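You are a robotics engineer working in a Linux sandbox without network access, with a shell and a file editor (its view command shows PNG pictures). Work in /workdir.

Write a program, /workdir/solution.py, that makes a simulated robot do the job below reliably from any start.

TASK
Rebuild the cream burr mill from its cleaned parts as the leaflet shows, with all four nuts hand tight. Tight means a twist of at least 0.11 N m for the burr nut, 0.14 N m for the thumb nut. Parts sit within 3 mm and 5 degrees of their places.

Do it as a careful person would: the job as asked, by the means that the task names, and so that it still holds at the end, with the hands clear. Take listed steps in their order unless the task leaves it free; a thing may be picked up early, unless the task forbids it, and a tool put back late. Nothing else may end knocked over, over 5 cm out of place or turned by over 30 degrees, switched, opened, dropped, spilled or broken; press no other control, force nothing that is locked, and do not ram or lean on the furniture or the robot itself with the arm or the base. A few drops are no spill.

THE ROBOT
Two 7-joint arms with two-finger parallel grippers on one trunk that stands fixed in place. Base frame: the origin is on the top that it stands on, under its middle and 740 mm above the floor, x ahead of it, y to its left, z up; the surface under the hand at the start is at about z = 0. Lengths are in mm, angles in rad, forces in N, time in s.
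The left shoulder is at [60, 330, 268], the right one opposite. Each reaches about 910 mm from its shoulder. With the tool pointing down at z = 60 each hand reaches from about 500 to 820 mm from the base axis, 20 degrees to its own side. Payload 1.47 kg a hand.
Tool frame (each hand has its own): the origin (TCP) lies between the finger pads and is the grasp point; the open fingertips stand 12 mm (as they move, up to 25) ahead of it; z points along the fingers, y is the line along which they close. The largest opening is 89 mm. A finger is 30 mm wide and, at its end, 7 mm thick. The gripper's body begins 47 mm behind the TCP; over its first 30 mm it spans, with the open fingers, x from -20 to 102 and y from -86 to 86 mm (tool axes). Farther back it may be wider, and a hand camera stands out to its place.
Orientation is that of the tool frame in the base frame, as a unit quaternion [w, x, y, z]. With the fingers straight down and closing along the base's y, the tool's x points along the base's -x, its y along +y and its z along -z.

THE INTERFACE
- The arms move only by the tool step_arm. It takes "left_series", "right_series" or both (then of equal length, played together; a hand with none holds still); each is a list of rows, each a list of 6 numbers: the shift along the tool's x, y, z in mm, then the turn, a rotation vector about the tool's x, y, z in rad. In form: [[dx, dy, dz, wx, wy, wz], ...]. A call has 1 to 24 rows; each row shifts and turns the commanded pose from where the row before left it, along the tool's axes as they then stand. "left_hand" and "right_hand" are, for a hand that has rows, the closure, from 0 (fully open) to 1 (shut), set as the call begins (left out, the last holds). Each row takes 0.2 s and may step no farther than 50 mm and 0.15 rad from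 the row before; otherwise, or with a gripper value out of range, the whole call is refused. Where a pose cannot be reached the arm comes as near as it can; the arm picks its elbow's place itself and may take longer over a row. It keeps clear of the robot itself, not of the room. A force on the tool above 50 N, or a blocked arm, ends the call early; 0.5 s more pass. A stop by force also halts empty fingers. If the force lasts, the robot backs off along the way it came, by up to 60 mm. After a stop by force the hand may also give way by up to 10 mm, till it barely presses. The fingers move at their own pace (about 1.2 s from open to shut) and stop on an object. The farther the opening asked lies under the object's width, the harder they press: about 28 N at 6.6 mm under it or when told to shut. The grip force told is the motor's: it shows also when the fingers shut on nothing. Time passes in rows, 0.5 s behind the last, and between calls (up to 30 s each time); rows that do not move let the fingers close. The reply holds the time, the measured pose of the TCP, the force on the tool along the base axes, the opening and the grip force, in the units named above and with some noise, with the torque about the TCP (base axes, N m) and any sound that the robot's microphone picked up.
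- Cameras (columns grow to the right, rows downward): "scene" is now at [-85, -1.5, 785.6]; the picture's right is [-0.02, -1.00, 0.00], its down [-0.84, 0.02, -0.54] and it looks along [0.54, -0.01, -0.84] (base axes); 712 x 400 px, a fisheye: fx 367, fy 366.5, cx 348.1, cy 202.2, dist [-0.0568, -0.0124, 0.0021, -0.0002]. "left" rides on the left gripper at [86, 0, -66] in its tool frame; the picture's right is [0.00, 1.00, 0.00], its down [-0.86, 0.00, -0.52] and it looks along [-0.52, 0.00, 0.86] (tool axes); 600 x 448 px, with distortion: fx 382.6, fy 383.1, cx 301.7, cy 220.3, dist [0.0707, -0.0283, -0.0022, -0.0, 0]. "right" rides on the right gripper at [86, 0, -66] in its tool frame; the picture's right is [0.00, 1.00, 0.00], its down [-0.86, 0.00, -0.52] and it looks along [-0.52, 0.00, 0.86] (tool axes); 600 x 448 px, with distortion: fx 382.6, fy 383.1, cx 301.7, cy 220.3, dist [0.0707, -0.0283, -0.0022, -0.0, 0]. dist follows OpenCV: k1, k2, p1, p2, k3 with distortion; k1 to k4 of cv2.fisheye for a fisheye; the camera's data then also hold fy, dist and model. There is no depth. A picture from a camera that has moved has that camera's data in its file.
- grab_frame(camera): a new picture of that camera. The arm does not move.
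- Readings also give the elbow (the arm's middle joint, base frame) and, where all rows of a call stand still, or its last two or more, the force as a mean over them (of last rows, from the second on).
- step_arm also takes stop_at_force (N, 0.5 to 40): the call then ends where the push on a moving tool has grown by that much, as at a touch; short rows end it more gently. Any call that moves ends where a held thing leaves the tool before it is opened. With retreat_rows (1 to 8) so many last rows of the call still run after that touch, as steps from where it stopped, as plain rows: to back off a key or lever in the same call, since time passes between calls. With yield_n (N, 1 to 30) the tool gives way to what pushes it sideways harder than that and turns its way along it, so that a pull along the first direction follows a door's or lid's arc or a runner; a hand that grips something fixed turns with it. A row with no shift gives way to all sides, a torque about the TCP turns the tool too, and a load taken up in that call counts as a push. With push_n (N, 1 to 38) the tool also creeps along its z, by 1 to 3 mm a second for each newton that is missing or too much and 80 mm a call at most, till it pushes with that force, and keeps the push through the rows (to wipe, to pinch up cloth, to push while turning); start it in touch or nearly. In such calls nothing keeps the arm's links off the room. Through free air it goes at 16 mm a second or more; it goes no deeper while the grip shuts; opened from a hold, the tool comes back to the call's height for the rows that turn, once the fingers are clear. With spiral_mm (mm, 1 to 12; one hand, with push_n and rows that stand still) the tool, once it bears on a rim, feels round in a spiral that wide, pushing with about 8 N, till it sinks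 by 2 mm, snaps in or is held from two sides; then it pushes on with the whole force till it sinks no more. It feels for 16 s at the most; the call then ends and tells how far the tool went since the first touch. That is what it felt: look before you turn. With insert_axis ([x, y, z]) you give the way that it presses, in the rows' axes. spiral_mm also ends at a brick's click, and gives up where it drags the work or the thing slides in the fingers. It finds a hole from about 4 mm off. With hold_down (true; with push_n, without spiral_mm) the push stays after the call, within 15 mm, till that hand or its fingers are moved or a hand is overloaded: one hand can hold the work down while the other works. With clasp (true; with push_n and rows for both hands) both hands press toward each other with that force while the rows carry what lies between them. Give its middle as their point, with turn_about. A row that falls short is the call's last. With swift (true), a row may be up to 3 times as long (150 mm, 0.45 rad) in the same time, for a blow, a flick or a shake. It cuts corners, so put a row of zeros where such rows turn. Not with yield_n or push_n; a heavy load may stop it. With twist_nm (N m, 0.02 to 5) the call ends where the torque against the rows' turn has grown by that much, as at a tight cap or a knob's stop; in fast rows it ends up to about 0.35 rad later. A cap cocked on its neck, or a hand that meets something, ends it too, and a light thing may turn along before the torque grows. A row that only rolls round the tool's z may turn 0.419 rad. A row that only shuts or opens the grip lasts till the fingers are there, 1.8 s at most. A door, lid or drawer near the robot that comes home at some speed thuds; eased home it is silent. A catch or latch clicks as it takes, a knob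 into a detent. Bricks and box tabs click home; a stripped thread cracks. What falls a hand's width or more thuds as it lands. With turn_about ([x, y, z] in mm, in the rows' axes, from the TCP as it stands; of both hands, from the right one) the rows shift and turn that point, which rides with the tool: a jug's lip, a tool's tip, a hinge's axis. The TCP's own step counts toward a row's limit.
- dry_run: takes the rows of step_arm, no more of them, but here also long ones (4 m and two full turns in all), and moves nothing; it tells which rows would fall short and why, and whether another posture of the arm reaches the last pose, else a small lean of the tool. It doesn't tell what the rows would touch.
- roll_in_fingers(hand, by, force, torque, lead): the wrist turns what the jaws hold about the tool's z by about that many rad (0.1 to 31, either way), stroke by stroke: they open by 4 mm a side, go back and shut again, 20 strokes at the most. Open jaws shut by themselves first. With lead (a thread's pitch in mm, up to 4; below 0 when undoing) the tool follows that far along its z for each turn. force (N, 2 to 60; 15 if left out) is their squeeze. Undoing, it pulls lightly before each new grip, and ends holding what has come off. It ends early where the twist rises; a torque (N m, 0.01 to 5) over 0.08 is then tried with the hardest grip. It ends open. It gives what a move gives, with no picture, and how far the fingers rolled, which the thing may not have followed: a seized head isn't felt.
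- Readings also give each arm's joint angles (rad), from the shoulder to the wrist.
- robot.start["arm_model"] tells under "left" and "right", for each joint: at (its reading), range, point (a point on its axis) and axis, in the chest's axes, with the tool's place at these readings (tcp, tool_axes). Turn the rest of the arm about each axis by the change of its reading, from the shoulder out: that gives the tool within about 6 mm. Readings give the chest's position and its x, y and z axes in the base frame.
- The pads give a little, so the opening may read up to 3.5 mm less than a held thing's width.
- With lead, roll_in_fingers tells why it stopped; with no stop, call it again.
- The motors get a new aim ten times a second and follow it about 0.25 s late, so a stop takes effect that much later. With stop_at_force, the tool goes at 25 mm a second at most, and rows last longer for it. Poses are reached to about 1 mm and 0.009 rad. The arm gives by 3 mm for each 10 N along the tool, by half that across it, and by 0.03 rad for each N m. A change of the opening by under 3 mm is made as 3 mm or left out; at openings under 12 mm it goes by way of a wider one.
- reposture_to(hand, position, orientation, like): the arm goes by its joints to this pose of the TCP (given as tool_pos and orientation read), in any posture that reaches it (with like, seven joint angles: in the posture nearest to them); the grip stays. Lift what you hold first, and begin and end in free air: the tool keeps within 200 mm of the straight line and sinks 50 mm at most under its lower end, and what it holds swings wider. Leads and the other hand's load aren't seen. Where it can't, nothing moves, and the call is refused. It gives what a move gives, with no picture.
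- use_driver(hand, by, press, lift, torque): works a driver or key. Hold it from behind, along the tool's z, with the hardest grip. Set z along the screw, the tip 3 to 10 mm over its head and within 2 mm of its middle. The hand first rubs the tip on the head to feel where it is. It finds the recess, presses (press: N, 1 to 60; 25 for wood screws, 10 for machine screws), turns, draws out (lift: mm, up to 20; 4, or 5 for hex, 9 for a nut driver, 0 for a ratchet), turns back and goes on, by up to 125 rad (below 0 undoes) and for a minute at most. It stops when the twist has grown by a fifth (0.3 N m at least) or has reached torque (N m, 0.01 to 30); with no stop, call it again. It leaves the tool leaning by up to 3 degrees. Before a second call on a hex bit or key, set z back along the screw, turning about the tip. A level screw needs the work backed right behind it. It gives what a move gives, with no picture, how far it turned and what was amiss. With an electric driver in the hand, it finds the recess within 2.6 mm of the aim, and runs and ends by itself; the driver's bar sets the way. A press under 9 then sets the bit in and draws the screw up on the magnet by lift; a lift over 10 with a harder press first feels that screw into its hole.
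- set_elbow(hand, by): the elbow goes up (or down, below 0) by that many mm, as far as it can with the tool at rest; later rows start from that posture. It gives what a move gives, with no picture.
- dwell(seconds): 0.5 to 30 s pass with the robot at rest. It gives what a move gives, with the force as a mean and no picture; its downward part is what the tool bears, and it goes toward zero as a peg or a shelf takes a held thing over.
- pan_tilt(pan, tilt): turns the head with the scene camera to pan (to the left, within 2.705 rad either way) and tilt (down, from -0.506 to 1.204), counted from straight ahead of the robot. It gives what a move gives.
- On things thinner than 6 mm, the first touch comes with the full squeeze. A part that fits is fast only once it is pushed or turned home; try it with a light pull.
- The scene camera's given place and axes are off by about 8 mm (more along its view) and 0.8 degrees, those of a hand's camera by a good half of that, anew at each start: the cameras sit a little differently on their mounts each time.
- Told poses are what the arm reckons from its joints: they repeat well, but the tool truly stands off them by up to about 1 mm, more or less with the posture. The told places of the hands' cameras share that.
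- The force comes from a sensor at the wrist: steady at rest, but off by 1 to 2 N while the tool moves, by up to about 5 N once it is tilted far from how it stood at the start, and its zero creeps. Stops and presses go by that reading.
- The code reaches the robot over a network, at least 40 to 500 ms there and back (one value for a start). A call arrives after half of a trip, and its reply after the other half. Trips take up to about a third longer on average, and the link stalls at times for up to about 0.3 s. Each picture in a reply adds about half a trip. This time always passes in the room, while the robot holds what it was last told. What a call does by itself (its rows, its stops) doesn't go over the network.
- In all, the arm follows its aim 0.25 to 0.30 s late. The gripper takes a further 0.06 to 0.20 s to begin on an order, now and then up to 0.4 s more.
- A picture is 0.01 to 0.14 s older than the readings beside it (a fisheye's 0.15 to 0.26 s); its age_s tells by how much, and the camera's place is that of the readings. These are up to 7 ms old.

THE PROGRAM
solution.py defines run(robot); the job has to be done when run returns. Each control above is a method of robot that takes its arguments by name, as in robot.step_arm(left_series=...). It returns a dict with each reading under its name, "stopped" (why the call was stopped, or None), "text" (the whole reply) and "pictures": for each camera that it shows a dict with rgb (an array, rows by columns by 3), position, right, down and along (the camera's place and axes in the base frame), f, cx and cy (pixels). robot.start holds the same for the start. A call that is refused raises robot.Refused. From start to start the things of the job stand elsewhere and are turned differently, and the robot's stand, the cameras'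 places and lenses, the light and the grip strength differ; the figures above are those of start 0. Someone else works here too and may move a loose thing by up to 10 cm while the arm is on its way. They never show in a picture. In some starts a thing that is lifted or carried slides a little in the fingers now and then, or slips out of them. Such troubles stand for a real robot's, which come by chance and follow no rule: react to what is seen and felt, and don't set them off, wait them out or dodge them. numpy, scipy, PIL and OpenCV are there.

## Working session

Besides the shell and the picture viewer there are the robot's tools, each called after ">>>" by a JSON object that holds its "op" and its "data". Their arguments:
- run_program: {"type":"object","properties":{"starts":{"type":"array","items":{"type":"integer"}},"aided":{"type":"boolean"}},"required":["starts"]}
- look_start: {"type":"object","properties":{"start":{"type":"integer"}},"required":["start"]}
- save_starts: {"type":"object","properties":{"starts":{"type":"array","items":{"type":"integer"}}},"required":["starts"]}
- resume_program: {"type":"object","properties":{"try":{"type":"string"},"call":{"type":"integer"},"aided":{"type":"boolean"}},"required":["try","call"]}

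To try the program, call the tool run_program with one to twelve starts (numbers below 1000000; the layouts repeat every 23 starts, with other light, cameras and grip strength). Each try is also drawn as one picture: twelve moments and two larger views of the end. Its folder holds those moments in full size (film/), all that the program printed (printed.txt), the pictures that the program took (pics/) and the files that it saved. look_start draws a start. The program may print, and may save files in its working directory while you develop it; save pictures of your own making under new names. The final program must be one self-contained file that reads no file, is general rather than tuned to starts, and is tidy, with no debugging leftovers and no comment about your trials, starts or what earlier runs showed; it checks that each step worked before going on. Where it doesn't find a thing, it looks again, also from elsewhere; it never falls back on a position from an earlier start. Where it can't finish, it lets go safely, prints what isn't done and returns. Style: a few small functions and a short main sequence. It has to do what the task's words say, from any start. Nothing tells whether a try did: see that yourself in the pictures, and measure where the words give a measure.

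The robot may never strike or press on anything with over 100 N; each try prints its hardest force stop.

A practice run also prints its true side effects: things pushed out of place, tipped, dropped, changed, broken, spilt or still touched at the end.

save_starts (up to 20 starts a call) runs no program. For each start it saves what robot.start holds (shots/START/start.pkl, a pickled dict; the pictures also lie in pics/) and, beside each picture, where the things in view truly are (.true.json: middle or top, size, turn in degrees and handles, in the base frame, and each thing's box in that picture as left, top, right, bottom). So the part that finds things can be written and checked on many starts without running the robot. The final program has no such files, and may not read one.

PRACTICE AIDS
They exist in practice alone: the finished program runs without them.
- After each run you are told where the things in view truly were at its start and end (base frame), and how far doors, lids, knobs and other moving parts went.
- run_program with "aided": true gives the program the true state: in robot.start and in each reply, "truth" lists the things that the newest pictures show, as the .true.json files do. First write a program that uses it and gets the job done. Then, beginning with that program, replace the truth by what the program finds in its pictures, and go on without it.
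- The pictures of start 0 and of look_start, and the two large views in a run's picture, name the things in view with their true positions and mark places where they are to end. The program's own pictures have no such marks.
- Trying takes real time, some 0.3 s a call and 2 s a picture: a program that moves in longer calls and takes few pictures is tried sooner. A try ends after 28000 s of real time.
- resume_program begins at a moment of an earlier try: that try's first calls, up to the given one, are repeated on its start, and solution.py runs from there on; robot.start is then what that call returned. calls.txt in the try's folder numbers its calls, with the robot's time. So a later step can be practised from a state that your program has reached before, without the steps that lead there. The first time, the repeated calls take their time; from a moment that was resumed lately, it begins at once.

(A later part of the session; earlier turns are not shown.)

```bash
cd /workdir && cat src/a_* src/b_* src/c_*
```

```text
"""Rebuilds the burr mill from its parts, in the leaflet's order.

Lengths are in mm, angles in rad, forces in N.  The mill's own frame has its
origin on the table under the shaft, and its front (cup and chute) toward -y.
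"""
from collections import Counter
from contextlib import contextmanager, suppress
from copy import copy
from dataclasses import dataclass, field, replace
from functools import cached_property

import cv2
import numpy as np
from scipy.ndimage import map_coordinates
from scipy.optimize import least_squares, linear_sum_assignment
from scipy.spatial import ConvexHull
from scipy.spatial.distance import cdist
from scipy.spatial.transform import Rotation

PI = np.pi
UP = np.array([0.0, 0.0, 1.0])
HANDS = ("left", "right")


class Trouble(Exception):
    """A step did not work; the caller may try it another way."""


class Blocked(Trouble):
    """The arm did not get where it was to go."""


class Refusal(Blocked):
    """The robot did not take a call."""


def wrap(angle):
    return (angle + PI) % (2 * PI) - PI


def unit(v):
    return v / (np.linalg.norm(v, axis=-1, keepdims=True) + 1e-12)


def turn(axis, angle):
    """Rotation matrices about the x (0), y (1) or z (2) axis."""
    i, j = (axis + 1) % 3, (axis + 2) % 3
    m = np.zeros(np.shape(angle) + (3, 3))
    m[..., axis, axis] = 1
    m[..., i, i] = m[..., j, j] = np.cos(angle)
    m[..., j, i] = np.sin(angle)
    m[..., i, j] = -np.sin(angle)
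    return m


def apply(m, v):
    return (m @ np.asarray(v, float)[..., None])[..., 0]


def downward(yaw, pitch=0.0):
    """Tool axes with the fingers down and the camera on the side opposite to yaw."""
    return turn(2, yaw) @ turn(1, -pitch) @ np.diag([-1.0, 1.0, -1.0])


# ---------------------------------------------------------------- the arms' geometry
# Given for the right arm with all joints at zero, from its shoulder; the left one is its mirror image.

SHOULDER = {"left": np.array([60.0, 330.0, 268.0]), "right": np.array([60.0, -330.0, 268.0])}
MIRROR = {"left": np.array([1.0, -1.0, 1.0]), "right": np.ones(3)}
ELBOW, WRIST, TCP = np.array([[52.5, 0, 293], [-25, 0, 635.5], [-101, 0, 882.3]])
JOINT_AT = [np.zeros(3)] * 3 + [ELBOW, WRIST, WRIST, TCP]
TOOL_AXES = np.diag([-1.0, -1.0, 1.0])
LOWEST = np.array([-3.054, -2.024, -3.054, -0.052, -3.054, -1.658, -3.054])
HIGHEST = np.array([3.054, 2.059, 3.054, 3.159, 3.054, 3.106, 3.054])
LINK_CAPSULES = [  # link, one end, other end, radius
    (0, (0, 0, -250), (0, 0, -10), 49), (1, (0, 30, 0), (0, 60, 0), 47),
    (2, (0, 76, -8), (0, 76, 122), 48), (2, (0, 35, 122), (0, -8, 122), 48), (2, (0, 0, 155), (0, 0, 190), 46),
    (3, (15, 15, 220), (52, 30, 293), 46), (3, (52, -5, 293), (52, -70, 293), 45),
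    (4, (30, -75, 320), (-25, -75, 385), 42), (4, (-25, -35, 385), (-25, 0, 385), 44),
    (4, (-25, 0, 420), (-25, 0, 500), 44), (5, (-25, -20, 530), (-25, -55, 570), 34),
    (5, (-25, -55, 605), (-25, -55, 640), 36), (6, (-25, -20, 635), (-25, 45, 635), 39),
    (6, (-63, 0, 642), (-101, 0, 630), 41), (6, (-101, 0, 660), (-101, 0, 720), 42)]
HAND_CAPSULES = [  # in the tool frame: body, motor box, camera and its stalk
    ((3, 18, -130), (3, 18, -66), 36), ((3, -18, -130), (3, -18, -66), 36), ((-42, 0, -104), (-42, 0, -84), 22),
    ((45, 0, -114), (70, 0, -94), 13), ((93, 0, -75), (93, 0, -75), 23)]
POST_CAPSULES = [((0, 0, 10), (0, 0, 25), 53), ((-35, 0, 62), (35, 0, 62), 30), ((5, 0, 110), (-170, 0, 730), 22),
                 ((-150, 0, 790), (-150, 0, 790), 110)] + [((-98, y, 92), (64, y, 92), 14) for y in (-18, 0, 18)]


def beads(a, b, radius):
    """A capsule as a row of balls (x, y, z, radius)."""
    count = int(np.ceil(np.linalg.norm(np.subtract(a, b)) / (0.85 * radius))) + 1
    return np.c_[np.linspace(a, b, count), np.full(count, radius)]


FLANGES = [(x + 50 * np.cos(a), y + 50 * np.sin(a), 2, 16) for x, y, _ in SHOULDER.values() for a in np.arange(20) * PI / 10]
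FIXED = np.vstack([beads(*c) for c in POST_CAPSULES] + [FLANGES])
EYE, EYE_TILT = np.array([86.0, 0.0, -66.0]), 0.543  # the hand camera in the tool frame


def fingertip(gap):
    """How far the fingertips stand ahead of the TCP at this opening."""
    return np.sqrt(55.0 ** 2 - (gap / 2 - 9) ** 2) - 31.0


def body(gap, load=None):
    """The arm as balls: their link, their place with all joints at zero, and their radius."""
    tip, hand = fingertip(gap), [beads(*c) for c in HAND_CAPSULES]
    for side in (-1, 1):
        hand += [beads((x, side * (gap / 2 + 5), tip - 9), (x, side * (gap / 2 + 8), -20), 10) for x in (-8, 8)]
        hand.append(beads((0, side * (gap / 2 + 15), -35), (0, side * (gap / 2 + 24), -60), 20))
    hand = np.vstack(hand + ([] if load is None else [load]))
    hand[:, :3] = TCP + hand[:, :3] @ TOOL_AXES
    balls = np.vstack([np.insert(beads(*c[1:]), 0, c[0], 1) for c in LINK_CAPSULES] + [np.insert(hand, 0, 7, 1)])
    return balls[:, 0].astype(int), balls[:, 1:4], balls[:, 4]


def link_frames(q):
    """Rotation and shift of links 0 to 7 for the postures q (n by 7)."""
    rot, shift = [np.tile(np.eye(3), (len(q), 1, 1))], [np.zeros((len(q), 3))]
    for i, point in enumerate(JOINT_AT):
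        rot.append(rot[-1] @ turn(2 - i % 2, q[:, i]))
        shift.append(shift[-1] + apply(rot[-2] - rot[-1], point))
    return np.stack(rot, 1), np.stack(shift, 1)


def place_balls(hand, q, links, points):
    rot, shift = link_frames(q)
    return (apply(rot[:, links], points) + shift[:, links]) * MIRROR[hand] + SHOULDER[hand]


def tool_pose(hand, q):
    rot, shift = (x[0, 7] for x in link_frames(q[None]))
    m = MIRROR[hand]
    return (rot @ TCP + shift) * m + SHOULDER[hand], rot @ TOOL_AXES * np.outer(m, m)


SWINGS = np.r_[0, np.outer([0.05, 0.1, 0.17, 0.25, 0.35, 0.5, 0.7], [1, -1]).ravel()]


def postures(hand, position, axes):
    """Joint angles (poses, ways, 7) for tool poses; nan where a way has no solution.

    The spare freedom is the wrist's swing out of the arm's upright plane; with it fixed the rest is closed form.
    """
    m = MIRROR[hand]
    p = ((position - SHOULDER[hand]) * m).reshape(-1, 1, 3)
    r7 = (axes * np.outer(m, m) @ TOOL_AXES).reshape(-1, 1, 3, 3)
    across = apply(np.swapaxes(r7, -1, -2), np.cross(UP, p))
    q7 = wrap(np.arctan2(across[..., 0], across[..., 1]) + SWINGS)
    r6 = r7 @ turn(2, -q7)
    wrist = p + apply(r6, WRIST - TCP)
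    fore = WRIST - ELBOW
    a, b, u = np.linalg.norm(ELBOW), np.linalg.norm(fore), unit(wrist)
    ways = []
    with np.errstate(invalid="ignore", divide="ignore"):
        q4 = np.arccos(ELBOW @ fore / a / b) + np.arccos(((wrist ** 2).sum(-1) - a * a - b * b) / (2 * a * b))
        bend = turn(1, q4)
        w = unit(ELBOW + apply(bend, fore))
        cos_fore, cos_pin = (bend[..., 2] * w).sum(-1), (r6[..., 1] * u).sum(-1)
        n, pin = unit(bend[..., 2] - cos_fore[..., None] * w), unit(r6[..., 1] - cos_pin[..., None] * u)
        swivel = np.arccos(-cos_fore * cos_pin / np.sqrt((1 - cos_fore ** 2) * (1 - cos_pin ** 2)))[..., None]
        for side in (1, -1):
            v = np.cos(swivel) * pin + side * np.sin(swivel) * np.cross(u, pin)
            r3 = np.stack([u, v, np.cross(u, v)], -1) @ np.stack([w, n, np.cross(w, n)], -2)
            rest = np.swapaxes(r3 @ bend, -1, -2) @ r6
            q5 = np.arctan2(-rest[..., 0, 1], rest[..., 1, 1])
            q6 = wrap(np.arctan2(-rest[..., 2, 0], rest[..., 2, 2]) - 0.7) + 0.7
            q3 = np.arctan2(r3[..., 2, 1], -r3[..., 2, 0])
            for q3 in (wrap(2 * q3) / 2, wrap(wrap(2 * q3) / 2 + PI)):
                r2 = r3 @ turn(2, -q3)
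                q1, q2 = np.arctan2(-r2[..., 0, 1], r2[..., 1, 1]), np.arctan2(-r2[..., 2, 0], r2[..., 2, 2])
                ways.append(np.stack([q1, q2, q3, q4, q5, q6, q7], -1))
    return np.concatenate(ways, 1)


def joint_room(q):
    """The least distance of any joint from its stops."""
    return np.nan_to_num(np.minimum(q - LOWEST, HIGHEST - q).min(-1), nan=-1.0)


def wrist_out(q):
    """How far the wrist stands from the base's axis."""
    rot, shift = link_frames(np.nan_to_num(q.reshape(-1, 7)))
    return np.linalg.norm((rot[:, 4] @ WRIST + shift[:, 4])[:, :2], axis=1).reshape(q.shape[:-1])


def ordinary(q):
    """Whether postures have the elbow up and the wrist bent the usual way; in others the robot picks its own."""
    return ((joint_room(q) > 0.05) & (np.abs(q[..., 2]) < 0.9) & (np.abs(q[..., 4]) < 0.8)
            & (q[..., 1] > -1.2) & (q[..., 5] > 0.25) & (wrist_out(q) > 100))


# ---------------------------------------------------------------- the parts and their places

CIRCLE = turn(2, np.arange(36) * PI / 18)[:, :, 0]
LYING = np.roll(np.eye(3), 1, 0)  # axes of a prism that runs along x, with its outline given in y and z


def strung(starts, ends, spacing):
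    """Evenly spaced points along a row of lines, and the lines' direction at each."""
    reach = np.r_[0, np.cumsum(np.linalg.norm(ends - starts, axis=1))]
    marks = np.arange(spacing / 2, reach[-1], spacing)
    line = np.searchsorted(reach, marks) - 1
    along = unit(ends - starts)[line]
    return starts[line] + (marks - reach[line])[:, None] * along, along


class Prism:
    """The hull of circles round some corners, drawn up from low to high.

    Its radius, and that of a hole through it, may be given as a pair: at the foot and at the top.
    """

    def __init__(self, radius, low, high, hole=0.0, corners=((0, 0),), axes=np.eye(3)):
        self.heights, self.holes, self.axes = np.array([low, high]), np.broadcast_to(hole, 2), axes
        self.middle = np.r_[np.mean(corners, 0), 0]
        rims = [(np.insert(np.array(corners, float), 2, z, 1)[:, None] + r * CIRCLE).reshape(-1, 3)
                for r, z in zip(np.broadcast_to(radius, 2), self.heights)]
        self.foot, self.top = (rim[ConvexHull(rims[0][:, :2]).vertices] @ axes.T for rim in rims)
        self.corners = np.vstack([self.foot, self.top])
        along = unit(np.roll(self.foot, -1, 0) - self.foot)
        self.sharp = (along * np.roll(along, 1, 0)).sum(1) < 0.95
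        self.normals = np.vstack([unit(np.cross(along, self.top - self.foot)), -axes[:, 2], axes[:, 2]])
        self.offsets = (self.corners @ self.normals.T).max(0)
        self.rims = [self.foot, self.top] + [(self.middle + z * UP + r * CIRCLE) @ axes.T
                                             for r, z in zip(self.holes, self.heights) if r]

    def edges(self, eye, spacing):
        """Points and directions of its rims, of its sharp sides and of those that the eye's rays graze."""
        facing = (self.normals @ eye > self.offsets)[:-2]
        sides = self.sharp | (facing != np.roll(facing, 1))
        return strung(np.vstack(self.rims + [self.foot[sides]]),
                      np.vstack([np.roll(rim, -1, 0) for rim in self.rims] + [self.top[sides]]), spacing)

    def hides(self, points, eye, skin=0.25):
        rays = eye - points
        toward = rays @ self.normals.T + 1e-9
        meet = (self.offsets - skin - points @ self.normals.T) / toward
        enter, leave = np.where(toward < 0, meet, 0).max(1, initial=0), np.where(toward > 0, meet, 1).min(1, initial=1)
        ends = (points + np.stack([enter, leave])[..., None] * rays) @ self.axes - self.middle
        in_hole = np.hypot(ends[..., 0], ends[..., 1]) < np.interp(ends[..., 2], self.heights, self.holes) + skin
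        return (enter < leave) & ~in_hole.all(0)


def slab(half_x, near, far, low, high, corner=0.0):
    return Prism(corner, low, high, 0, [(x * (half_x - corner), y) for x in (-1, 1) for y in (near + corner, far - corner)])


@dataclass(frozen=True, eq=False)
class Kind:
    """A part's shape, and where the fingers take it: how far apart, and with their tips how high over its foot."""
    name: str
    radius: float
    height: float
    prisms: list
    colour: tuple = ()  # its blueness, greenness and brightness against the table's
    width: float = 0.0
    tips: float = 0.0
    alike: int = 24  # the number of its turns that are as good as each other


STUD_ANGLES = np.radians([90, 210, 330])
STUDS = [(44 * np.cos(a), 44 * np.sin(a)) for a in STUD_ANGLES]
MILL = Kind("mill", 62, 171, [
    slab(61.8, -130.1, 63.5, 0, 12.6, 16.3), slab(55.65, -55.7, 57.6, 12.6, 124.6, 13.9),
    Prism(30.35, 124.6, 140.2, 27.4), Prism(4, 124.6, 171), *(Prism(3, 124.6, 158, 0, [at]) for at in STUDS),
    Prism(31, 12.6, 17.8, 28.5, [(0, -93.5)])], alike=1)
LEAFLET = Kind("leaflet", 210, 265, [Prism(0, -210, 210, 0, [(-96, 0), (97, 0), (57, 265)], LYING)], alike=1)
CUP = Kind("dosing cup", 27, 52, [Prism(27.1, 0, 52, 24.3)], (-0.22, 0, 0.08), 54, 40)
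CHUTE = Kind("chute", 27, 34, [
    slab(16, 20, 23, 0, 34), Prism(0, -11, 11, 0, [(-23, 0), (-4, 0), (20, 10), (20, 31), (0, 28), (-23, 12)], LYING)],
    (-0.96, -0.36, -0.47), 22, 12, alike=1)
SWEEPER = Kind("sweeper wheel", 24.5, 14, [Prism(24.5, 0, 3), Prism(8.8, 3, 14, 4.2)], (-0.26, 0, 0.19), 17.5, 8.5)
CONE = Kind("cone burr", 16, 20, [Prism(16, 0, 3.5), Prism((16, 10), 3.5, 20, 4.3)], (-0.09, 0, -0.32), 32, 1.8)
BURR_NUT = Kind("burr nut", 10.5, 17, [Prism(10.3, 0, 15.3), Prism((10.4, 9), 15.3, 17)], (-0.83, -0.31, -0.43), 20.7, 6)
SPACER = Kind("spacer", 7, 16, [Prism(7, 0, 16, 3.5)], (-0.62, 0.11, -0.3), 13, 5)
CARRIER = Kind("burr carrier", 53, 16, [
    Prism(33.4, 0, 6, 20), Prism(29, 6, 16, 25), *(Prism(9, 0, 6, 3.5, [at]) for at in STUDS)],
    (-0.09, 0, -0.62), 58, 7.5, alike=3)
THUMB_NUT = Kind("thumb nut", 11, 25, [Prism(8, 0, 13, 2.4), Prism(11, 13, 25, 2.4)], (-0.18, 0, 0.1), 22, 17)
RING_BURR = Kind("ring burr", 24.5, 22, [Prism(24.5, 0, 22, (17.5, 21.1))], (-0.05, 0, -0.39), 49, 14.5)
TUBE = Kind("bean tube", 29, 70, [Prism(29, 0, 10.5, 26), Prism(29, 10.5, 70, 26)], (-0.14, 0, -0.42), 57.5, 40)
STOPPER = Kind("stopper", 29, 30, [
    Prism(24.5, 0, 8.7), Prism(29.2, 8.7, 15), Prism((29.2, 28.1), 15, 16), Prism(10, 16, 28.2), Prism((10, 7.9), 28.2, 30)],
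    (-0.47, -0.04, -0.5), 20, 19)


def block(middle, yaw, half, top, corner=0.0):
    """Something that stands on the table: a rectangle with round corners, up to a height."""
    return [*middle[:2], yaw, half[0] - corner, half[1] - corner, corner, top]


@dataclass(eq=False)
class Thing:
    """A thing in the room; its place is the middle of its foot."""
    kind: Kind
    place: np.ndarray
    axes: np.ndarray = field(default_factory=lambda: np.eye(3))

    @property
    def yaw(self):
        return np.arctan2(self.axes[1, 0], self.axes[0, 0])

    @property
    def tilt(self):
        return np.arccos(min(self.axes[2, 2], 1))

    @property
    def middle(self):
        return self.at((0, 0, self.kind.height / 2))

    def moved(self, by):
        """A copy, shifted along and turned about its own axes."""
        return Thing(self.kind, self.at(by[:3]), self.axes @ Rotation.from_rotvec(by[3:]).as_matrix())

    def turned(self, angle):
        return self.moved((0, 0, 0, 0, 0, angle))

    def at(self, points):
        return self.place + np.asarray(points, float) @ self.axes.T

    def hides(self, points, eye):
        """Whether it stands between these points and the eye."""
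        points, eye = (points - self.place) @ self.axes, (eye - self.place) @ self.axes
        return np.any([prism.hides(points, eye) for prism in self.kind.prisms], 0)

    def edges(self, eye, fineness=1.0):
        """Points and directions, in its own frame, of the edges that show from the eye."""
        spacing = fineness * (1.5 + self.kind.radius / 25)
        edges = [prism.edges((eye - self.place) @ self.axes, spacing) for prism in self.kind.prisms]
        points, along = (np.vstack(x) for x in zip(*edges))
        shown = ~self.hides(self.at(points), eye)
        return points[shown], along[shown]

    def blocks(self):
        if self.kind is MILL:
            return [block(self.at((0, -33, 0)), self.yaw, (62, 97), 18, 16),
                    block(self.at((0, -3, 0)), self.yaw, (56, 61), 125, 14), block(self.place, 0, (47, 47), 171, 47)]
        if self.kind is LEAFLET:
            return [block(self.at((0, (y + 97) / 2, 0)), self.yaw, (210, (97 - y) / 2), min(265, 1.75 * (y + 112)))
                    for y in range(-96, 50, 16)]
        radius = self.kind.radius
        return [block(self.place, 0, (radius, radius), self.place[2] + self.kind.height, radius)]


def blocks_of(things):
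    return [b for thing in things for b in thing.blocks()]


def apart(a, b):
    return np.linalg.norm((a.place - b.place)[:2])


@dataclass(frozen=True)
class Hold:
    """How the tool stands on a part: its turn about the part's axis, the part's offset along its x, and its lean."""
    yaw: float = 0.0
    offset: float = 0.0
    pitch: float = 0.0
    turns: tuple = tuple(np.arange(24) * PI / 12)  # of the part in its seat, that leave room for the fingers

    def grip(self, kind):
        """The part in the tool's frame."""
        axes, sine = downward(self.yaw, self.pitch).T, np.sin(self.pitch)
        between_tips = np.array([self.offset, 0, fingertip(kind.width)])
        return Thing(kind, between_tips - axes[:, 2] * (kind.tips + 15 * abs(sine) - self.offset * sine), axes)


def tool_for(thing, grip):
    """The tool's position and axes with which a gripped part stands as this thing does."""
    axes = thing.axes @ grip.axes.T
    return thing.place - axes @ grip.place, axes


def shifted(yaw, offset, turns):
    """The two holds that close across a direction, with the fingers shifted along it."""
    return Hold(yaw, offset, 0.0, turns), Hold(yaw + PI, -offset, 0.0, turns)


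@dataclass(frozen=True, eq=False)
class Step:
    """A part's seat in the mill's frame, and the holds with which it can be put there."""
    kind: Kind
    seat: tuple
    entry: float  # the height of its foot where it meets what guides it
    holds: tuple = (Hold(),)
    twist: float = 0.0  # that a nut needs to be tight, in N m
    lead: float = 0.0  # of a nut's thread
    thread: float = 0.0  # how far a nut has to be screwed down
    guide: Kind = None  # for a wide, close fit: the part that it slides into or over
    press: tuple = ()  # for a push fit: the fingers' gap to press it home, and the height over its foot where they bear

    @property
    def rest(self):
        """The height of its foot where it sinks no more without being turned."""
        return self.seat[2] + self.thread

    def seated(self, mill):
        return Thing(self.kind, mill.at(self.seat), mill.axes)


THIRDS = (0.0, 2 * PI / 3, -2 * PI / 3)
STEPS = [
    Step(CUP, (0, -93.5, 14.0), 18, (Hold(PI / 2, turns=(0.0, -0.15, 0.15, -0.3, 0.3)),)),
    Step(CHUTE, (0, -80.0, 75.0), 102, (Hold(PI / 2, -3.5, 0.0, (0.0,)), Hold(-PI / 2, 3.5, -0.15, (0.0,)))),
    Step(SWEEPER, (0, 0, 124.6), 171),
    Step(CONE, (0, 0, 138.6), 171),
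    Step(BURR_NUT, (0, 0, 158.6), 171, twist=0.11, lead=1.25, thread=7.9),
    *(Step(SPACER, (*stud, 124.6), 158, shifted(angle, 5.5, (0.0, -0.25, 0.25))) for stud, angle in zip(STUDS, STUD_ANGLES)),
    Step(CARRIER, (0, 0, 140.6), 176, shifted(PI / 2, 3.0, THIRDS)),
    *(Step(THUMB_NUT, (*stud, 146.6), 158, twist=0.14, lead=0.8, thread=3.0) for stud in STUDS),
    Step(RING_BURR, (0, 0, 146.6), 176, shifted(PI / 2, 7.5, THIRDS), guide=CARRIER),
    Step(TUBE, (0, 0, 156.6), 176, guide=RING_BURR, press=(51, 70)),
    Step(STOPPER, (0, 0, 218.6), 227, guide=TUBE, press=(30, 16))]
```

```bash
cd /workdir && cat src/d_* src/e_* src/f_*
```

```text
# ---------------------------------------------------------------- pictures

def squared_slopes(image):
    """The colours' squared gradient: its size, and its two parts at twice its angle."""
    x, y = (cv2.Sobel(image, -1, *order) / 8 for order in ((1, 0), (0, 1)))
    return np.stack([x * x + y * y, x * x - y * y, 2 * x * y], -1).sum(2)


class Picture:
    """A camera picture with its lens and place; mount corrects the told place (shift, rotation vector)."""

    def __init__(self, data, mount):
        self.data, self.mount, self.rgb = data, mount, data["rgb"]
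        self.soft = cv2.GaussianBlur(self.rgb.astype(np.float32), (0, 0), 0.8)
        u, _, v = np.linalg.svd(np.array([data["right"], data["down"], data["along"]]).T)
        self.told_axes, self.told_place = u @ v, np.array(data["position"], float)

    def camera(self, mount=None):
        mount = self.mount if mount is None else mount
        return (self.told_place + self.told_axes @ mount[:3],
                self.told_axes @ Rotation.from_rotvec(mount[3:]).as_matrix())

    def project(self, points, mount=None):
        """Pixel positions of base-frame points; far outside the picture for those not ahead of the lens."""
        place, axes = self.camera(mount)
        x, y, z = np.moveaxis((points - place) @ axes, -1, 0)
        k, r = self.data["dist"], np.hypot(x, y) + 1e-9
        angle = np.arctan2(r, z)
        if self.data["model"] == "fisheye":
            scale = angle * np.polyval([k[3], k[2], k[1], k[0], 1], angle ** 2) / r
            x, y = (np.where(angle < 1.2, v * scale, -10.0) for v in (x, y))
        else:
            x, y = (v / np.maximum(z, r / 10) for v in (x, y))
            r2 = np.minimum(x * x + y * y, 1.3)
            scale = np.polyval([k[4], k[1], k[0], 1], r2)
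            x, y = (x * scale + 2 * k[2] * x * y + k[3] * (r2 + 2 * x * x),
                    y * scale + 2 * k[3] * x * y + k[2] * (r2 + 2 * y * y))
        return np.stack([x * self.data["f"] + self.data["cx"], y * self.data["fy"] + self.data["cy"]], -1)

    def rays(self, uv):
        """The directions in which a hand camera looks at these pixel positions."""
        lens = np.array([[self.data["f"], 0, self.data["cx"]], [0, self.data["fy"], self.data["cy"]], [0, 0, 1]])
        flat = cv2.undistortPoints(np.reshape(uv, (-1, 1, 2)).astype(float), lens, np.array(self.data["dist"]))
        return unit(np.insert(flat.reshape(np.shape(uv)), 2, 1, -1) @ self.camera()[1].T)

    def onto_level(self, uv, z):
        place, rays = self.camera()[0], self.rays(uv)
        return place + rays * (z - place[2]) / np.minimum(rays[..., 2:], -1e-3)

    def mapped(self, test):
        """A mask from a test of pixel positions that is made on every fourth of them."""
        rows, columns = self.rgb.shape[:2]
        uv = np.stack(np.meshgrid(np.arange(1.5, columns, 4), np.arange(1.5, rows, 4)), -1)
        return cv2.resize(test(uv).astype(np.float32), (columns, rows)) > 0.1

    def behind(self, balls, rim=8.0):
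        offsets = balls[:, :3] - self.camera()[0]
        grazing = np.sqrt(np.maximum((offsets ** 2).sum(1) - (balls[:, 3] + rim) ** 2, 1))
        return self.mapped(lambda uv: (self.rays(uv) @ offsets.T > grazing).any(-1))

    @cached_property
    def blind(self):
        """Where something stands in the way."""
        return np.zeros(self.rgb.shape[:2], bool)

    @cached_property
    def slopes(self):
        return squared_slopes(self.soft)

    @cached_property
    def faint(self):
        """The squared gradient that grain and soft shadows may have."""
        return 9 * np.median(self.slopes[..., 0]) + (0.022 * (self.soft.mean(-1) + 25)) ** 2

    @cached_property
    def ridges(self):
        """The slopes, scaled to about 1 on a sharp edge and falling off fast beside it."""
        return self.slopes[..., 1:] / (cv2.dilate(self.slopes[..., 0], np.ones((3, 3))) + self.faint)[..., None]

    def sharp(self):
        """Where there are edges that blurring would weaken, as it does not those of shadows."""
        blurred = squared_slopes(cv2.GaussianBlur(self.soft, (0, 0), 2.5))[..., 0]
        return self.slopes[..., 0] > 0.7 * self.faint + 2 * blurred

    def covered(self, things, rim=0):
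        """Where these things show in the picture."""
        mask = np.zeros(self.rgb.shape[:2], np.uint8)
        for thing in things:
            for prism in thing.kind.prisms:
                uv = self.project(thing.at(prism.corners))
                cv2.fillConvexPoly(mask, cv2.convexHull(np.round(uv).astype(np.int32)), 1)
        return grown(mask, rim) if rim else mask > 0

    def shows(self, uv):
        """Whether these pixel positions lie in the picture and not where it is blind."""
        clear = np.pad(~self.blind[3:-3, 3:-3], 3).view(np.uint8)
        flat = np.reshape(uv, (-1, *np.shape(uv)[-2:]) if np.ndim(uv) > 1 else (1, 1, 2)).astype(np.float32)
        return cv2.remap(clear, flat, None, cv2.INTER_NEAREST).reshape(np.shape(uv)[:-1]) > 0

    def sample(self, uv, image=None):
        """The image at pixel positions given as a 2-D array of them."""
        return cv2.remap(self.soft if image is None else image, uv.astype(np.float32), None, cv2.INTER_LINEAR,
                         borderMode=cv2.BORDER_REPLICATE)


def level_grid(middle, half, step, z=0.0):
    """Points of a square on a level plane; the first index runs along x."""
    ticks = np.arange(-half, half + step / 2, step)
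    x, y = np.meshgrid(middle[0] + ticks, middle[1] + ticks, indexing="ij")
    return np.stack([x, y, np.full_like(x, z)], -1)


def opened(mask, size):
    return cv2.morphologyEx(mask.astype(np.uint8), cv2.MORPH_OPEN, np.ones((size, size), np.uint8)) > 0


def distance_to(mask):
    return cv2.distanceTransform((mask == 0).astype(np.uint8), cv2.DIST_L2, 5)


def grown(mask, rim):
    return distance_to(mask) <= rim


def patches(mask):
    """The connected patches of a mask, largest first."""
    count, labels, stats, _ = cv2.connectedComponentsWithStats(mask.astype(np.uint8), connectivity=4)
    return [labels == i for i in 1 + np.argsort(-stats[1:, cv2.CC_STAT_AREA])]


def enclosing_box(points):
    """Middle, turn and half sizes of the smallest rectangle round the points, its long side first."""
    middle, size, degrees = cv2.minAreaRect(np.ascontiguousarray(points[:, :2], np.float32))
    return np.array(middle), np.radians(degrees) + (PI / 2 if size[0] < size[1] else 0), np.sort(size)[::-1] / 2


def tint(rgb):
    """Blueness and greenness: what is left of a colour without its brightness."""
    red, green, blue = np.moveaxis(np.log(rgb + 8.0), -1, 0)
    return np.stack([blue - red, green - (red + blue) / 2], -1)


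def table_tint(tints):
    """The tint of the table, the bluest of the large things in view."""
    return np.median(tints[tints[:, 0] >= np.percentile(tints[:, 0], 60)], 0)


def mostly(pictures, masks, grid):
    """The grid points that lie in the mask in most of the pictures that show them."""
    votes = np.zeros(grid.shape[:2])
    for picture, mask in zip(pictures, masks):
        uv = picture.project(grid)
        votes += picture.shows(uv) * (picture.sample(uv, mask.astype(np.float32)) - 0.5)
    return votes > 0


def find_table(pictures):
    """The table's middle, turn and half sizes, and points of the dark floor that shows round it."""
    top, floor = level_grid((200, 0), 1400, 10), level_grid((0, 0), 1600, 20, -740.0)
    tints, lights = [tint(p.soft) for p in pictures], [p.soft.max(-1) for p in pictures]
    ahead = [p.project(level_grid((220, 0), 200, 10)) for p in pictures]
    colour = table_tint(np.vstack([p.sample(uv, t)[p.shows(uv)] for p, uv, t in zip(pictures, ahead, tints)]))
    blue = [(np.abs(t - colour) < (0.11, 0.045)).all(-1) & (v > 30) & (v < 235) for t, v in zip(tints, lights)]
    pieces = patches(opened(mostly(pictures, blue, top), 4))
    table = top[np.any([p for p in pieces if p.sum() > 0.15 * pieces[0].sum()], 0)]
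    dark = mostly(pictures, [v < 0.25 * np.percentile(v, 90) for v in lights], floor)
    return *enclosing_box(table), floor[opened(dark, 15) & patches(dark)[0]]


# ---------------------------------------------------------------- the room and the ways through it

BASES = [block(shoulder, 0, (radius, radius), top, radius)  # the robot keeps its hands this far from the arms' bases
         for shoulder in SHOULDER.values() for radius, top in ((86, 60), (69, 240))]


def block_distance(points, blocks):
    x, y, yaw, half_x, half_y, corner, top = np.array(blocks, float).reshape(-1, 7).T
    dx, dy = points[..., 0, None] - x, points[..., 1, None] - y
    along = np.abs(dx * np.cos(yaw) + dy * np.sin(yaw)) - half_x
    across = np.abs(dy * np.cos(yaw) - dx * np.sin(yaw)) - half_y
    beside = np.hypot(np.maximum(along, 0), np.maximum(across, 0)) - corner
    return np.hypot(np.maximum(beside, 0), np.maximum(points[..., 2, None] - top, 0)).min(-1, initial=1e3)


class Room:
    """The table, with a wall on each side where no floor shows.  Beside it all below TALL counts as taken."""
    TALL = 300.0

    def __init__(self, pictures):
        middle, self.yaw, self.half, floor = find_table(pictures)
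        self.middle = np.r_[middle, 0]
        self.unknown = 270.0  # things up to this height may stand anywhere until they have been found
        bases, floor = self.local(np.array(list(SHOULDER.values()))), self.local(floor)
        self.low, self.high = (
            sign * np.where((sign * floor > self.half + 500).sum(0) > 100, self.half + 400,
                            np.maximum(self.half - 10, (sign * bases).max(0) + 215)) for sign in (-1, 1))

    def local(self, points):
        return ((points - self.middle) @ turn(2, self.yaw))[..., :2]

    def inside_edge(self, points):
        return (self.half - np.abs(self.local(points))).min(-1)

    def inside_walls(self, points):
        return np.minimum(self.local(points) - self.low, self.high - self.local(points)).min(-1)


@dataclass
class Space:
    """Tells how far an arm in given postures keeps from the room, the things in it and the robot."""
    hand: str
    shape: tuple
    room: Room
    robot_balls: np.ndarray
    blocks: list
    arm_blocks: list = field(default_factory=list)  # these only the arm has to avoid, not the hand

    def clearance(self, q, hand_low=False):
        links, points, radius = self.shape
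        balls = place_balls(self.hand, q, links, points)
        out, links, radius = balls[:, links >= 2], links[links >= 2], radius[links >= 2]
        height = out[..., 2]
        robot = cdist(out.reshape(-1, 3), self.robot_balls[:, :3]) - self.robot_balls[:, 3]
        gaps = [self.room.inside_walls(out), robot.min(-1).reshape(height.shape), block_distance(out, self.blocks),
                np.where(links < 7, block_distance(out, self.arm_blocks), 1e3),
                np.where(links > 4, block_distance(out, BASES), 1e3),
                np.where(links > 2, np.maximum(self.room.inside_edge(out) + 90, height - Room.TALL), 1e3),
                np.where((links == 2) | (links == 7) & hand_low, 1e3, height - self.room.unknown)]
        return np.minimum((np.min(gaps, 0) - radius).min(1), self.self_clearance(balls))

    def self_clearance(self, balls):
        links, _, radius = self.shape
        apart = links[:, None] - links[None]
        i, j = np.nonzero((apart >= 4) | (apart == 3) & (links[:, None] == 7))
        return (np.linalg.norm(balls[:, i] - balls[:, j], axis=-1) - radius[i] - radius[j]).min(1) + 8

    def is_free(self, a, b, margin):
        """Whether the straight way between two postures keeps the margin; near its ends, as much as they do."""
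        length = joint_distance(a, b)
        for count in (7, 3 + int(length / 0.04)):
            steps = np.linspace(0, 1, count)
            way = a + steps[:, None] * (b - a)
            clear = np.minimum(self.clearance(way), wrist_out(way) - 50)
            needed = np.minimum(clear[0] + 60 * length * steps, clear[-1] + 60 * length * (1 - steps)) - 3
            if (clear < np.minimum(needed, margin)).any():
                return False
        return True

    def detours(self, start, goal, rng, tilt, margin):
        """Free postures to go by, the nearest first; without tilt the hand points as it does at the ends."""
        via = start + rng.random((600, 1)) * (goal - start)
        via[::3, 0], via[1::3, 0] = start[0], goal[0]
        shift = rng.normal(size=(600, 3)) * rng.uniform(0.1, 1.0, (600, 1)) * (0.4, 1.0, 1.0)
        via[:, [0, 1, 3]] += shift
        via[:, 5] -= shift[:, 1] + shift[:, 2]
        via += tilt * (0.5 * rng.normal(size=via.shape) * (1, 1, 0.3, 1, 0.3, 1, 1)
                       + rng.random((600, 1)) * (REST - via) * (0, 1, 1, 1, 1, 1, 0))
        via = via[ordinary(via)]
        via = rng.permutation(via[self.clearance(via) > margin + 5])[:120]
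        return via[np.argsort(joint_distance(start, via) + joint_distance(via, goal))]

    def route(self, start, goal, rng, margin=25.0):
        """Postures from start to goal with free straight ways between them."""
        if self.is_free(start, goal, margin):
            return [start, goal]
        trees = [[start]], [[goal]]
        for tilt in (0.0, 0.0, 0.3, 0.6, 1.0, 1.0, 1.0):
            for q in self.detours(start, goal, rng, tilt, margin):
                ways = []
                for tree in trees:
                    tried = tree[:1] + sorted(tree[1:], key=lambda way: joint_distance(way[-1], q))[:2]
                    ways.append(next((way for way in tried if self.is_free(way[-1], q, margin)), None))
                    if ways[-1]:
                        tree.append(ways[-1] + [q])
                if all(ways):
                    return self.shortened(ways[0] + [q] + ways[1][::-1], margin)
        raise Blocked("no free way for the arm")

    def shortened(self, path, margin):
        if len(path) < 3:
            return path
        far = next(k for k in range(len(path) - 1, 0, -1) if k == 1 or self.is_free(path[0], path[k], margin))
        return path[:1] + self.shortened(path[far:], margin)


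REST = np.array([0.0, -0.45, 0.0, 1.1, 0.0, 0.6, 0.0])  # raised over its base, out of the other arm's way


def joint_distance(a, b):
    return np.linalg.norm((a - b) * (1.0, 1.0, 0.8, 0.8, 0.5, 0.5, 0.2), axis=-1)


# ---------------------------------------------------------------- the robot

class Bot:
    """The robot's controls, its newest readings and what is known of the things round it."""

    def __init__(self, robot):
        self.robot, self.now, self.rng = robot, dict(robot.start), np.random.default_rng(0)
        self.mount = {hand: np.zeros(6) for hand in HANDS}
        self.grips = dict.fromkeys(HANDS)  # what each hand holds, in its tool frame
        self.shunned = {hand: [] for hand in HANDS}  # postures from which a hand did not get to its work
        self.room = self.leaflet = self.mill = None
        self.last_seen = np.zeros(3)  # where the part in work last stood on the table
        self.loose, self.done = [], []  # the parts on the table, and the steps whose parts are on the mill

    @property
    def mounted(self):
        return [step.seated(self.mill) for step in self.done]

    @property
    def things(self):
        return [thing for thing in (self.leaflet, self.mill) if thing] + self.mounted + self.loose

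    def held(self, hand):
        (position, axes), grip = self.pose(hand), self.grips[hand]
        return Thing(grip.kind, position + axes @ grip.place, axes @ grip.axes)

    def holds(self, hand, thing):
        """Notes that the hand has this thing where it now stands."""
        position, axes = self.pose(hand)
        self.grips[hand] = Thing(thing.kind, (thing.place - position) @ axes, axes.T @ thing.axes)

    def call(self, control, **arguments):
        try:
            reply = getattr(self.robot, control)(**arguments)
        except self.robot.Refused as refusal:
            raise Refusal(f"{control} was refused: {refusal}") from None
        if control != "dry_run":
            self.now.update(reply)
        return reply

    def look(self, camera):
        data = self.call("grab_frame", camera=camera)["pictures"][camera]
        if camera not in HANDS:
            return Picture(data, np.zeros(6))
        robot = np.vstack([self.balls(camera, 6), self.balls(other_hand(camera)), FIXED])
        return HandPicture(data, self.mount[camera], camera, fingers(*self.pose(camera), self.gap(camera)), robot)

    def balls(self, hand, last_link=7, posture=None):
        links, points, radius = body(self.gap(hand))
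        q = self.joints(hand) if posture is None else posture
        return np.c_[place_balls(hand, q[None], links, points)[0], radius][links <= last_link]

    def pose(self, hand):
        w, x, y, z = self.now[f"{hand}_orientation"]
        return np.array(self.now[f"{hand}_tool_pos"]), Rotation.from_quat([x, y, z, w]).as_matrix()

    def joints(self, hand):
        return np.array(self.now[f"{hand}_joint angles"])

    def gap(self, hand):
        return self.now[f"{hand}_finger_gap"]

    def follow(self, hand, poses, **options):
        """Moves the tool through poses, a row for each; returns why it stopped early, if it did."""
        poses = [self.pose(hand)] + poses
        rows = [np.r_[(b - a) @ axes, Rotation.from_matrix(axes.T @ then).as_rotvec()].tolist()
                for (a, axes), (b, then) in zip(poses, poses[1:])]
        for first in range(0, len(rows), 24):
            stopped = self.call("step_arm", **{f"{hand}_series": rows[first:first + 24]}, **options)["stopped"]
            if stopped:
                return stopped
        return None

    def slide(self, hand, position, axes=None, step=20.0, **options):
        """Moves the tool along a straight line, by steps of this length at most."""
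        here, now = self.pose(hand)
        spin = np.zeros(3) if axes is None else Rotation.from_matrix(now.T @ axes).as_rotvec()
        count = int(np.ceil(max(np.linalg.norm(position - here) / step, np.linalg.norm(spin) / 0.12, 1)))
        return self.follow(hand, [(here + share * (position - here), now @ Rotation.from_rotvec(share * spin).as_matrix())
                                  for share in np.arange(1, count + 1) / count], **options)

    def settle(self, hand, position, axes):
        """Brings the tool to a pose through what should be free air."""
        for _ in range(2):
            if self.slide(hand, position, axes, step=10, stop_at_force=6):
                raise Blocked("the hand met something")
            miss = np.linalg.norm(self.pose(hand)[0] - position)
            if miss < 0.9:
                return
        if miss > 2.5:
            raise Blocked("the hand does not get there")

    def grip(self, hand, gap):
        if abs(gap - self.gap(hand)) > 1:
            self.call("step_arm", **{f"{hand}_series": [[0.0] * 6], f"{hand}_hand": float(np.clip(1 - gap / 89, 0, 1))})

    def space(self, hand, gap=None, touching=(), parked=False):
        """The room for one arm; its hand may come close to the things that it is to be touching."""
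        other, grip = other_hand(hand), self.grips[hand]
        load = grip and [[*grip.middle, np.hypot(grip.kind.radius, grip.kind.height / 2)]]
        robot = np.vstack([self.balls(other, posture=self.rest(other) if parked else None) + (0, 0, 0, 5), FIXED])
        others = [thing for thing in self.things if all(apart(thing, t) > 1 for t in touching)]
        return Space(hand, body(self.gap(hand) if gap is None else gap, load), self.room, robot,
                     blocks_of(others), blocks_of(touching))

    def rest(self, hand):
        toward = (self.room.middle - SHOULDER[hand]) * MIRROR[hand]
        return np.r_[np.arctan2(toward[1], toward[0]), REST[1:]]

    def reposture(self, hand, q):
        position, axes = tool_pose(hand, q)
        return self.call("reposture_to", hand=hand, position=position.tolist(), like=q.tolist(),
                         orientation=np.roll(Rotation.from_matrix(axes).as_quat(), 1).tolist())["stopped"]

    def glide(self, hand, goal):
        """Goes slowly to a posture near by; the robot keeps the tool's way but picks the elbow's itself."""
        start = self.joints(hand)
        (a, now), (b, then) = tool_pose(hand, start), tool_pose(hand, goal)
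        count = int(max(np.linalg.norm(b - a) / 18, Rotation.from_matrix(now.T @ then).magnitude() / 0.1)) + 1
        return self.follow(hand, [tool_pose(hand, q) for q in np.linspace(start, goal, count + 1)[1:]])

    def stretch(self, hand, q):
        """One stretch of a way: briskly with an empty hand, slowly with a part in it."""
        carrying = self.grips[hand] is not None
        stopped = carrying and self.glide(hand, q)
        if not stopped and (not carrying or joint_distance(self.joints(hand), q) > 0.2):
            try:
                stopped = self.reposture(hand, q)
            except Refusal:
                stopped = self.glide(hand, q)
        if stopped or joint_distance(self.joints(hand), q) > 0.9:
            raise Blocked(f"the arm did not keep to its way ({stopped})")

    def travel(self, hand, goal):
        """Takes the arm to a posture, in stretches so short that it keeps to the planned way."""
        path = self.space(hand).route(self.joints(hand), goal, self.rng)
        for a, b in zip(path, path[1:]):
            for q in np.linspace(a, b, int(joint_distance(a, b) / (0.3 if self.grips[hand] else 0.7)) + 2)[1:]:
                self.stretch(hand, q)

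    def park(self, hand):
        if joint_distance(self.joints(hand), self.rest(hand)) > 0.4:
            self.travel(hand, self.rest(hand))


def other_hand(hand):
    return HANDS[hand == "left"]


def best_posture(space, positions, axes, near, shunned, margin, extra=0.0):
    """Picks among ways to go through a few poses (options by poses): its cost, its index and the first posture."""
    options, poses = positions.shape[:2]
    axes = np.broadcast_to(axes, (options, poses, 3, 3))
    q = postures(space.hand, positions, axes).reshape(options, poses, -1, 7).swapaxes(1, 2)
    stops = joint_room(q).min(-1)
    usable = ordinary(q).all(-1) & (np.nan_to_num(np.abs(np.diff(q, axis=2)), nan=9).max((2, 3), initial=0) < 0.9)
    for posture in shunned:
        usable &= np.linalg.norm((q[:, :, 0] - posture) * (1, 2, 0, 2, 0, 2, 0.5), axis=-1) > 0.45
    odd = np.abs(q[..., 2]).max(-1) + np.abs(q[..., 4]).max(-1)
    cost = odd + 0.25 * joint_distance(q[:, :, 0], near) + 2 * np.maximum(0.3 - stops, 0)
    cost += 3 * np.maximum(0.85 - q[..., 3], 0).max(-1) + np.reshape(extra, (-1, 1))
    order = np.argsort(np.where(usable, cost, np.inf), axis=None)[:usable.sum()]
    best = (np.inf, None, None)
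    for batch in np.split(order, np.arange(100, len(order), 100)):
        option, way = np.unravel_index(batch, cost.shape)
        if not len(batch) or cost[option[0], way[0]] > best[0]:
            break
        clear = space.clearance(q[option, way].reshape(-1, 7), hand_low=True).reshape(-1, poses).min(1)
        total = np.where(clear >= margin, cost[option, way] + 0.06 * np.maximum(margin + 22 - clear, 0), np.inf)
        k = np.argmin(total)
        if total[k] < best[0]:
            best = (total[k], option[k], q[option[k], way[k], 0])
    return best
```

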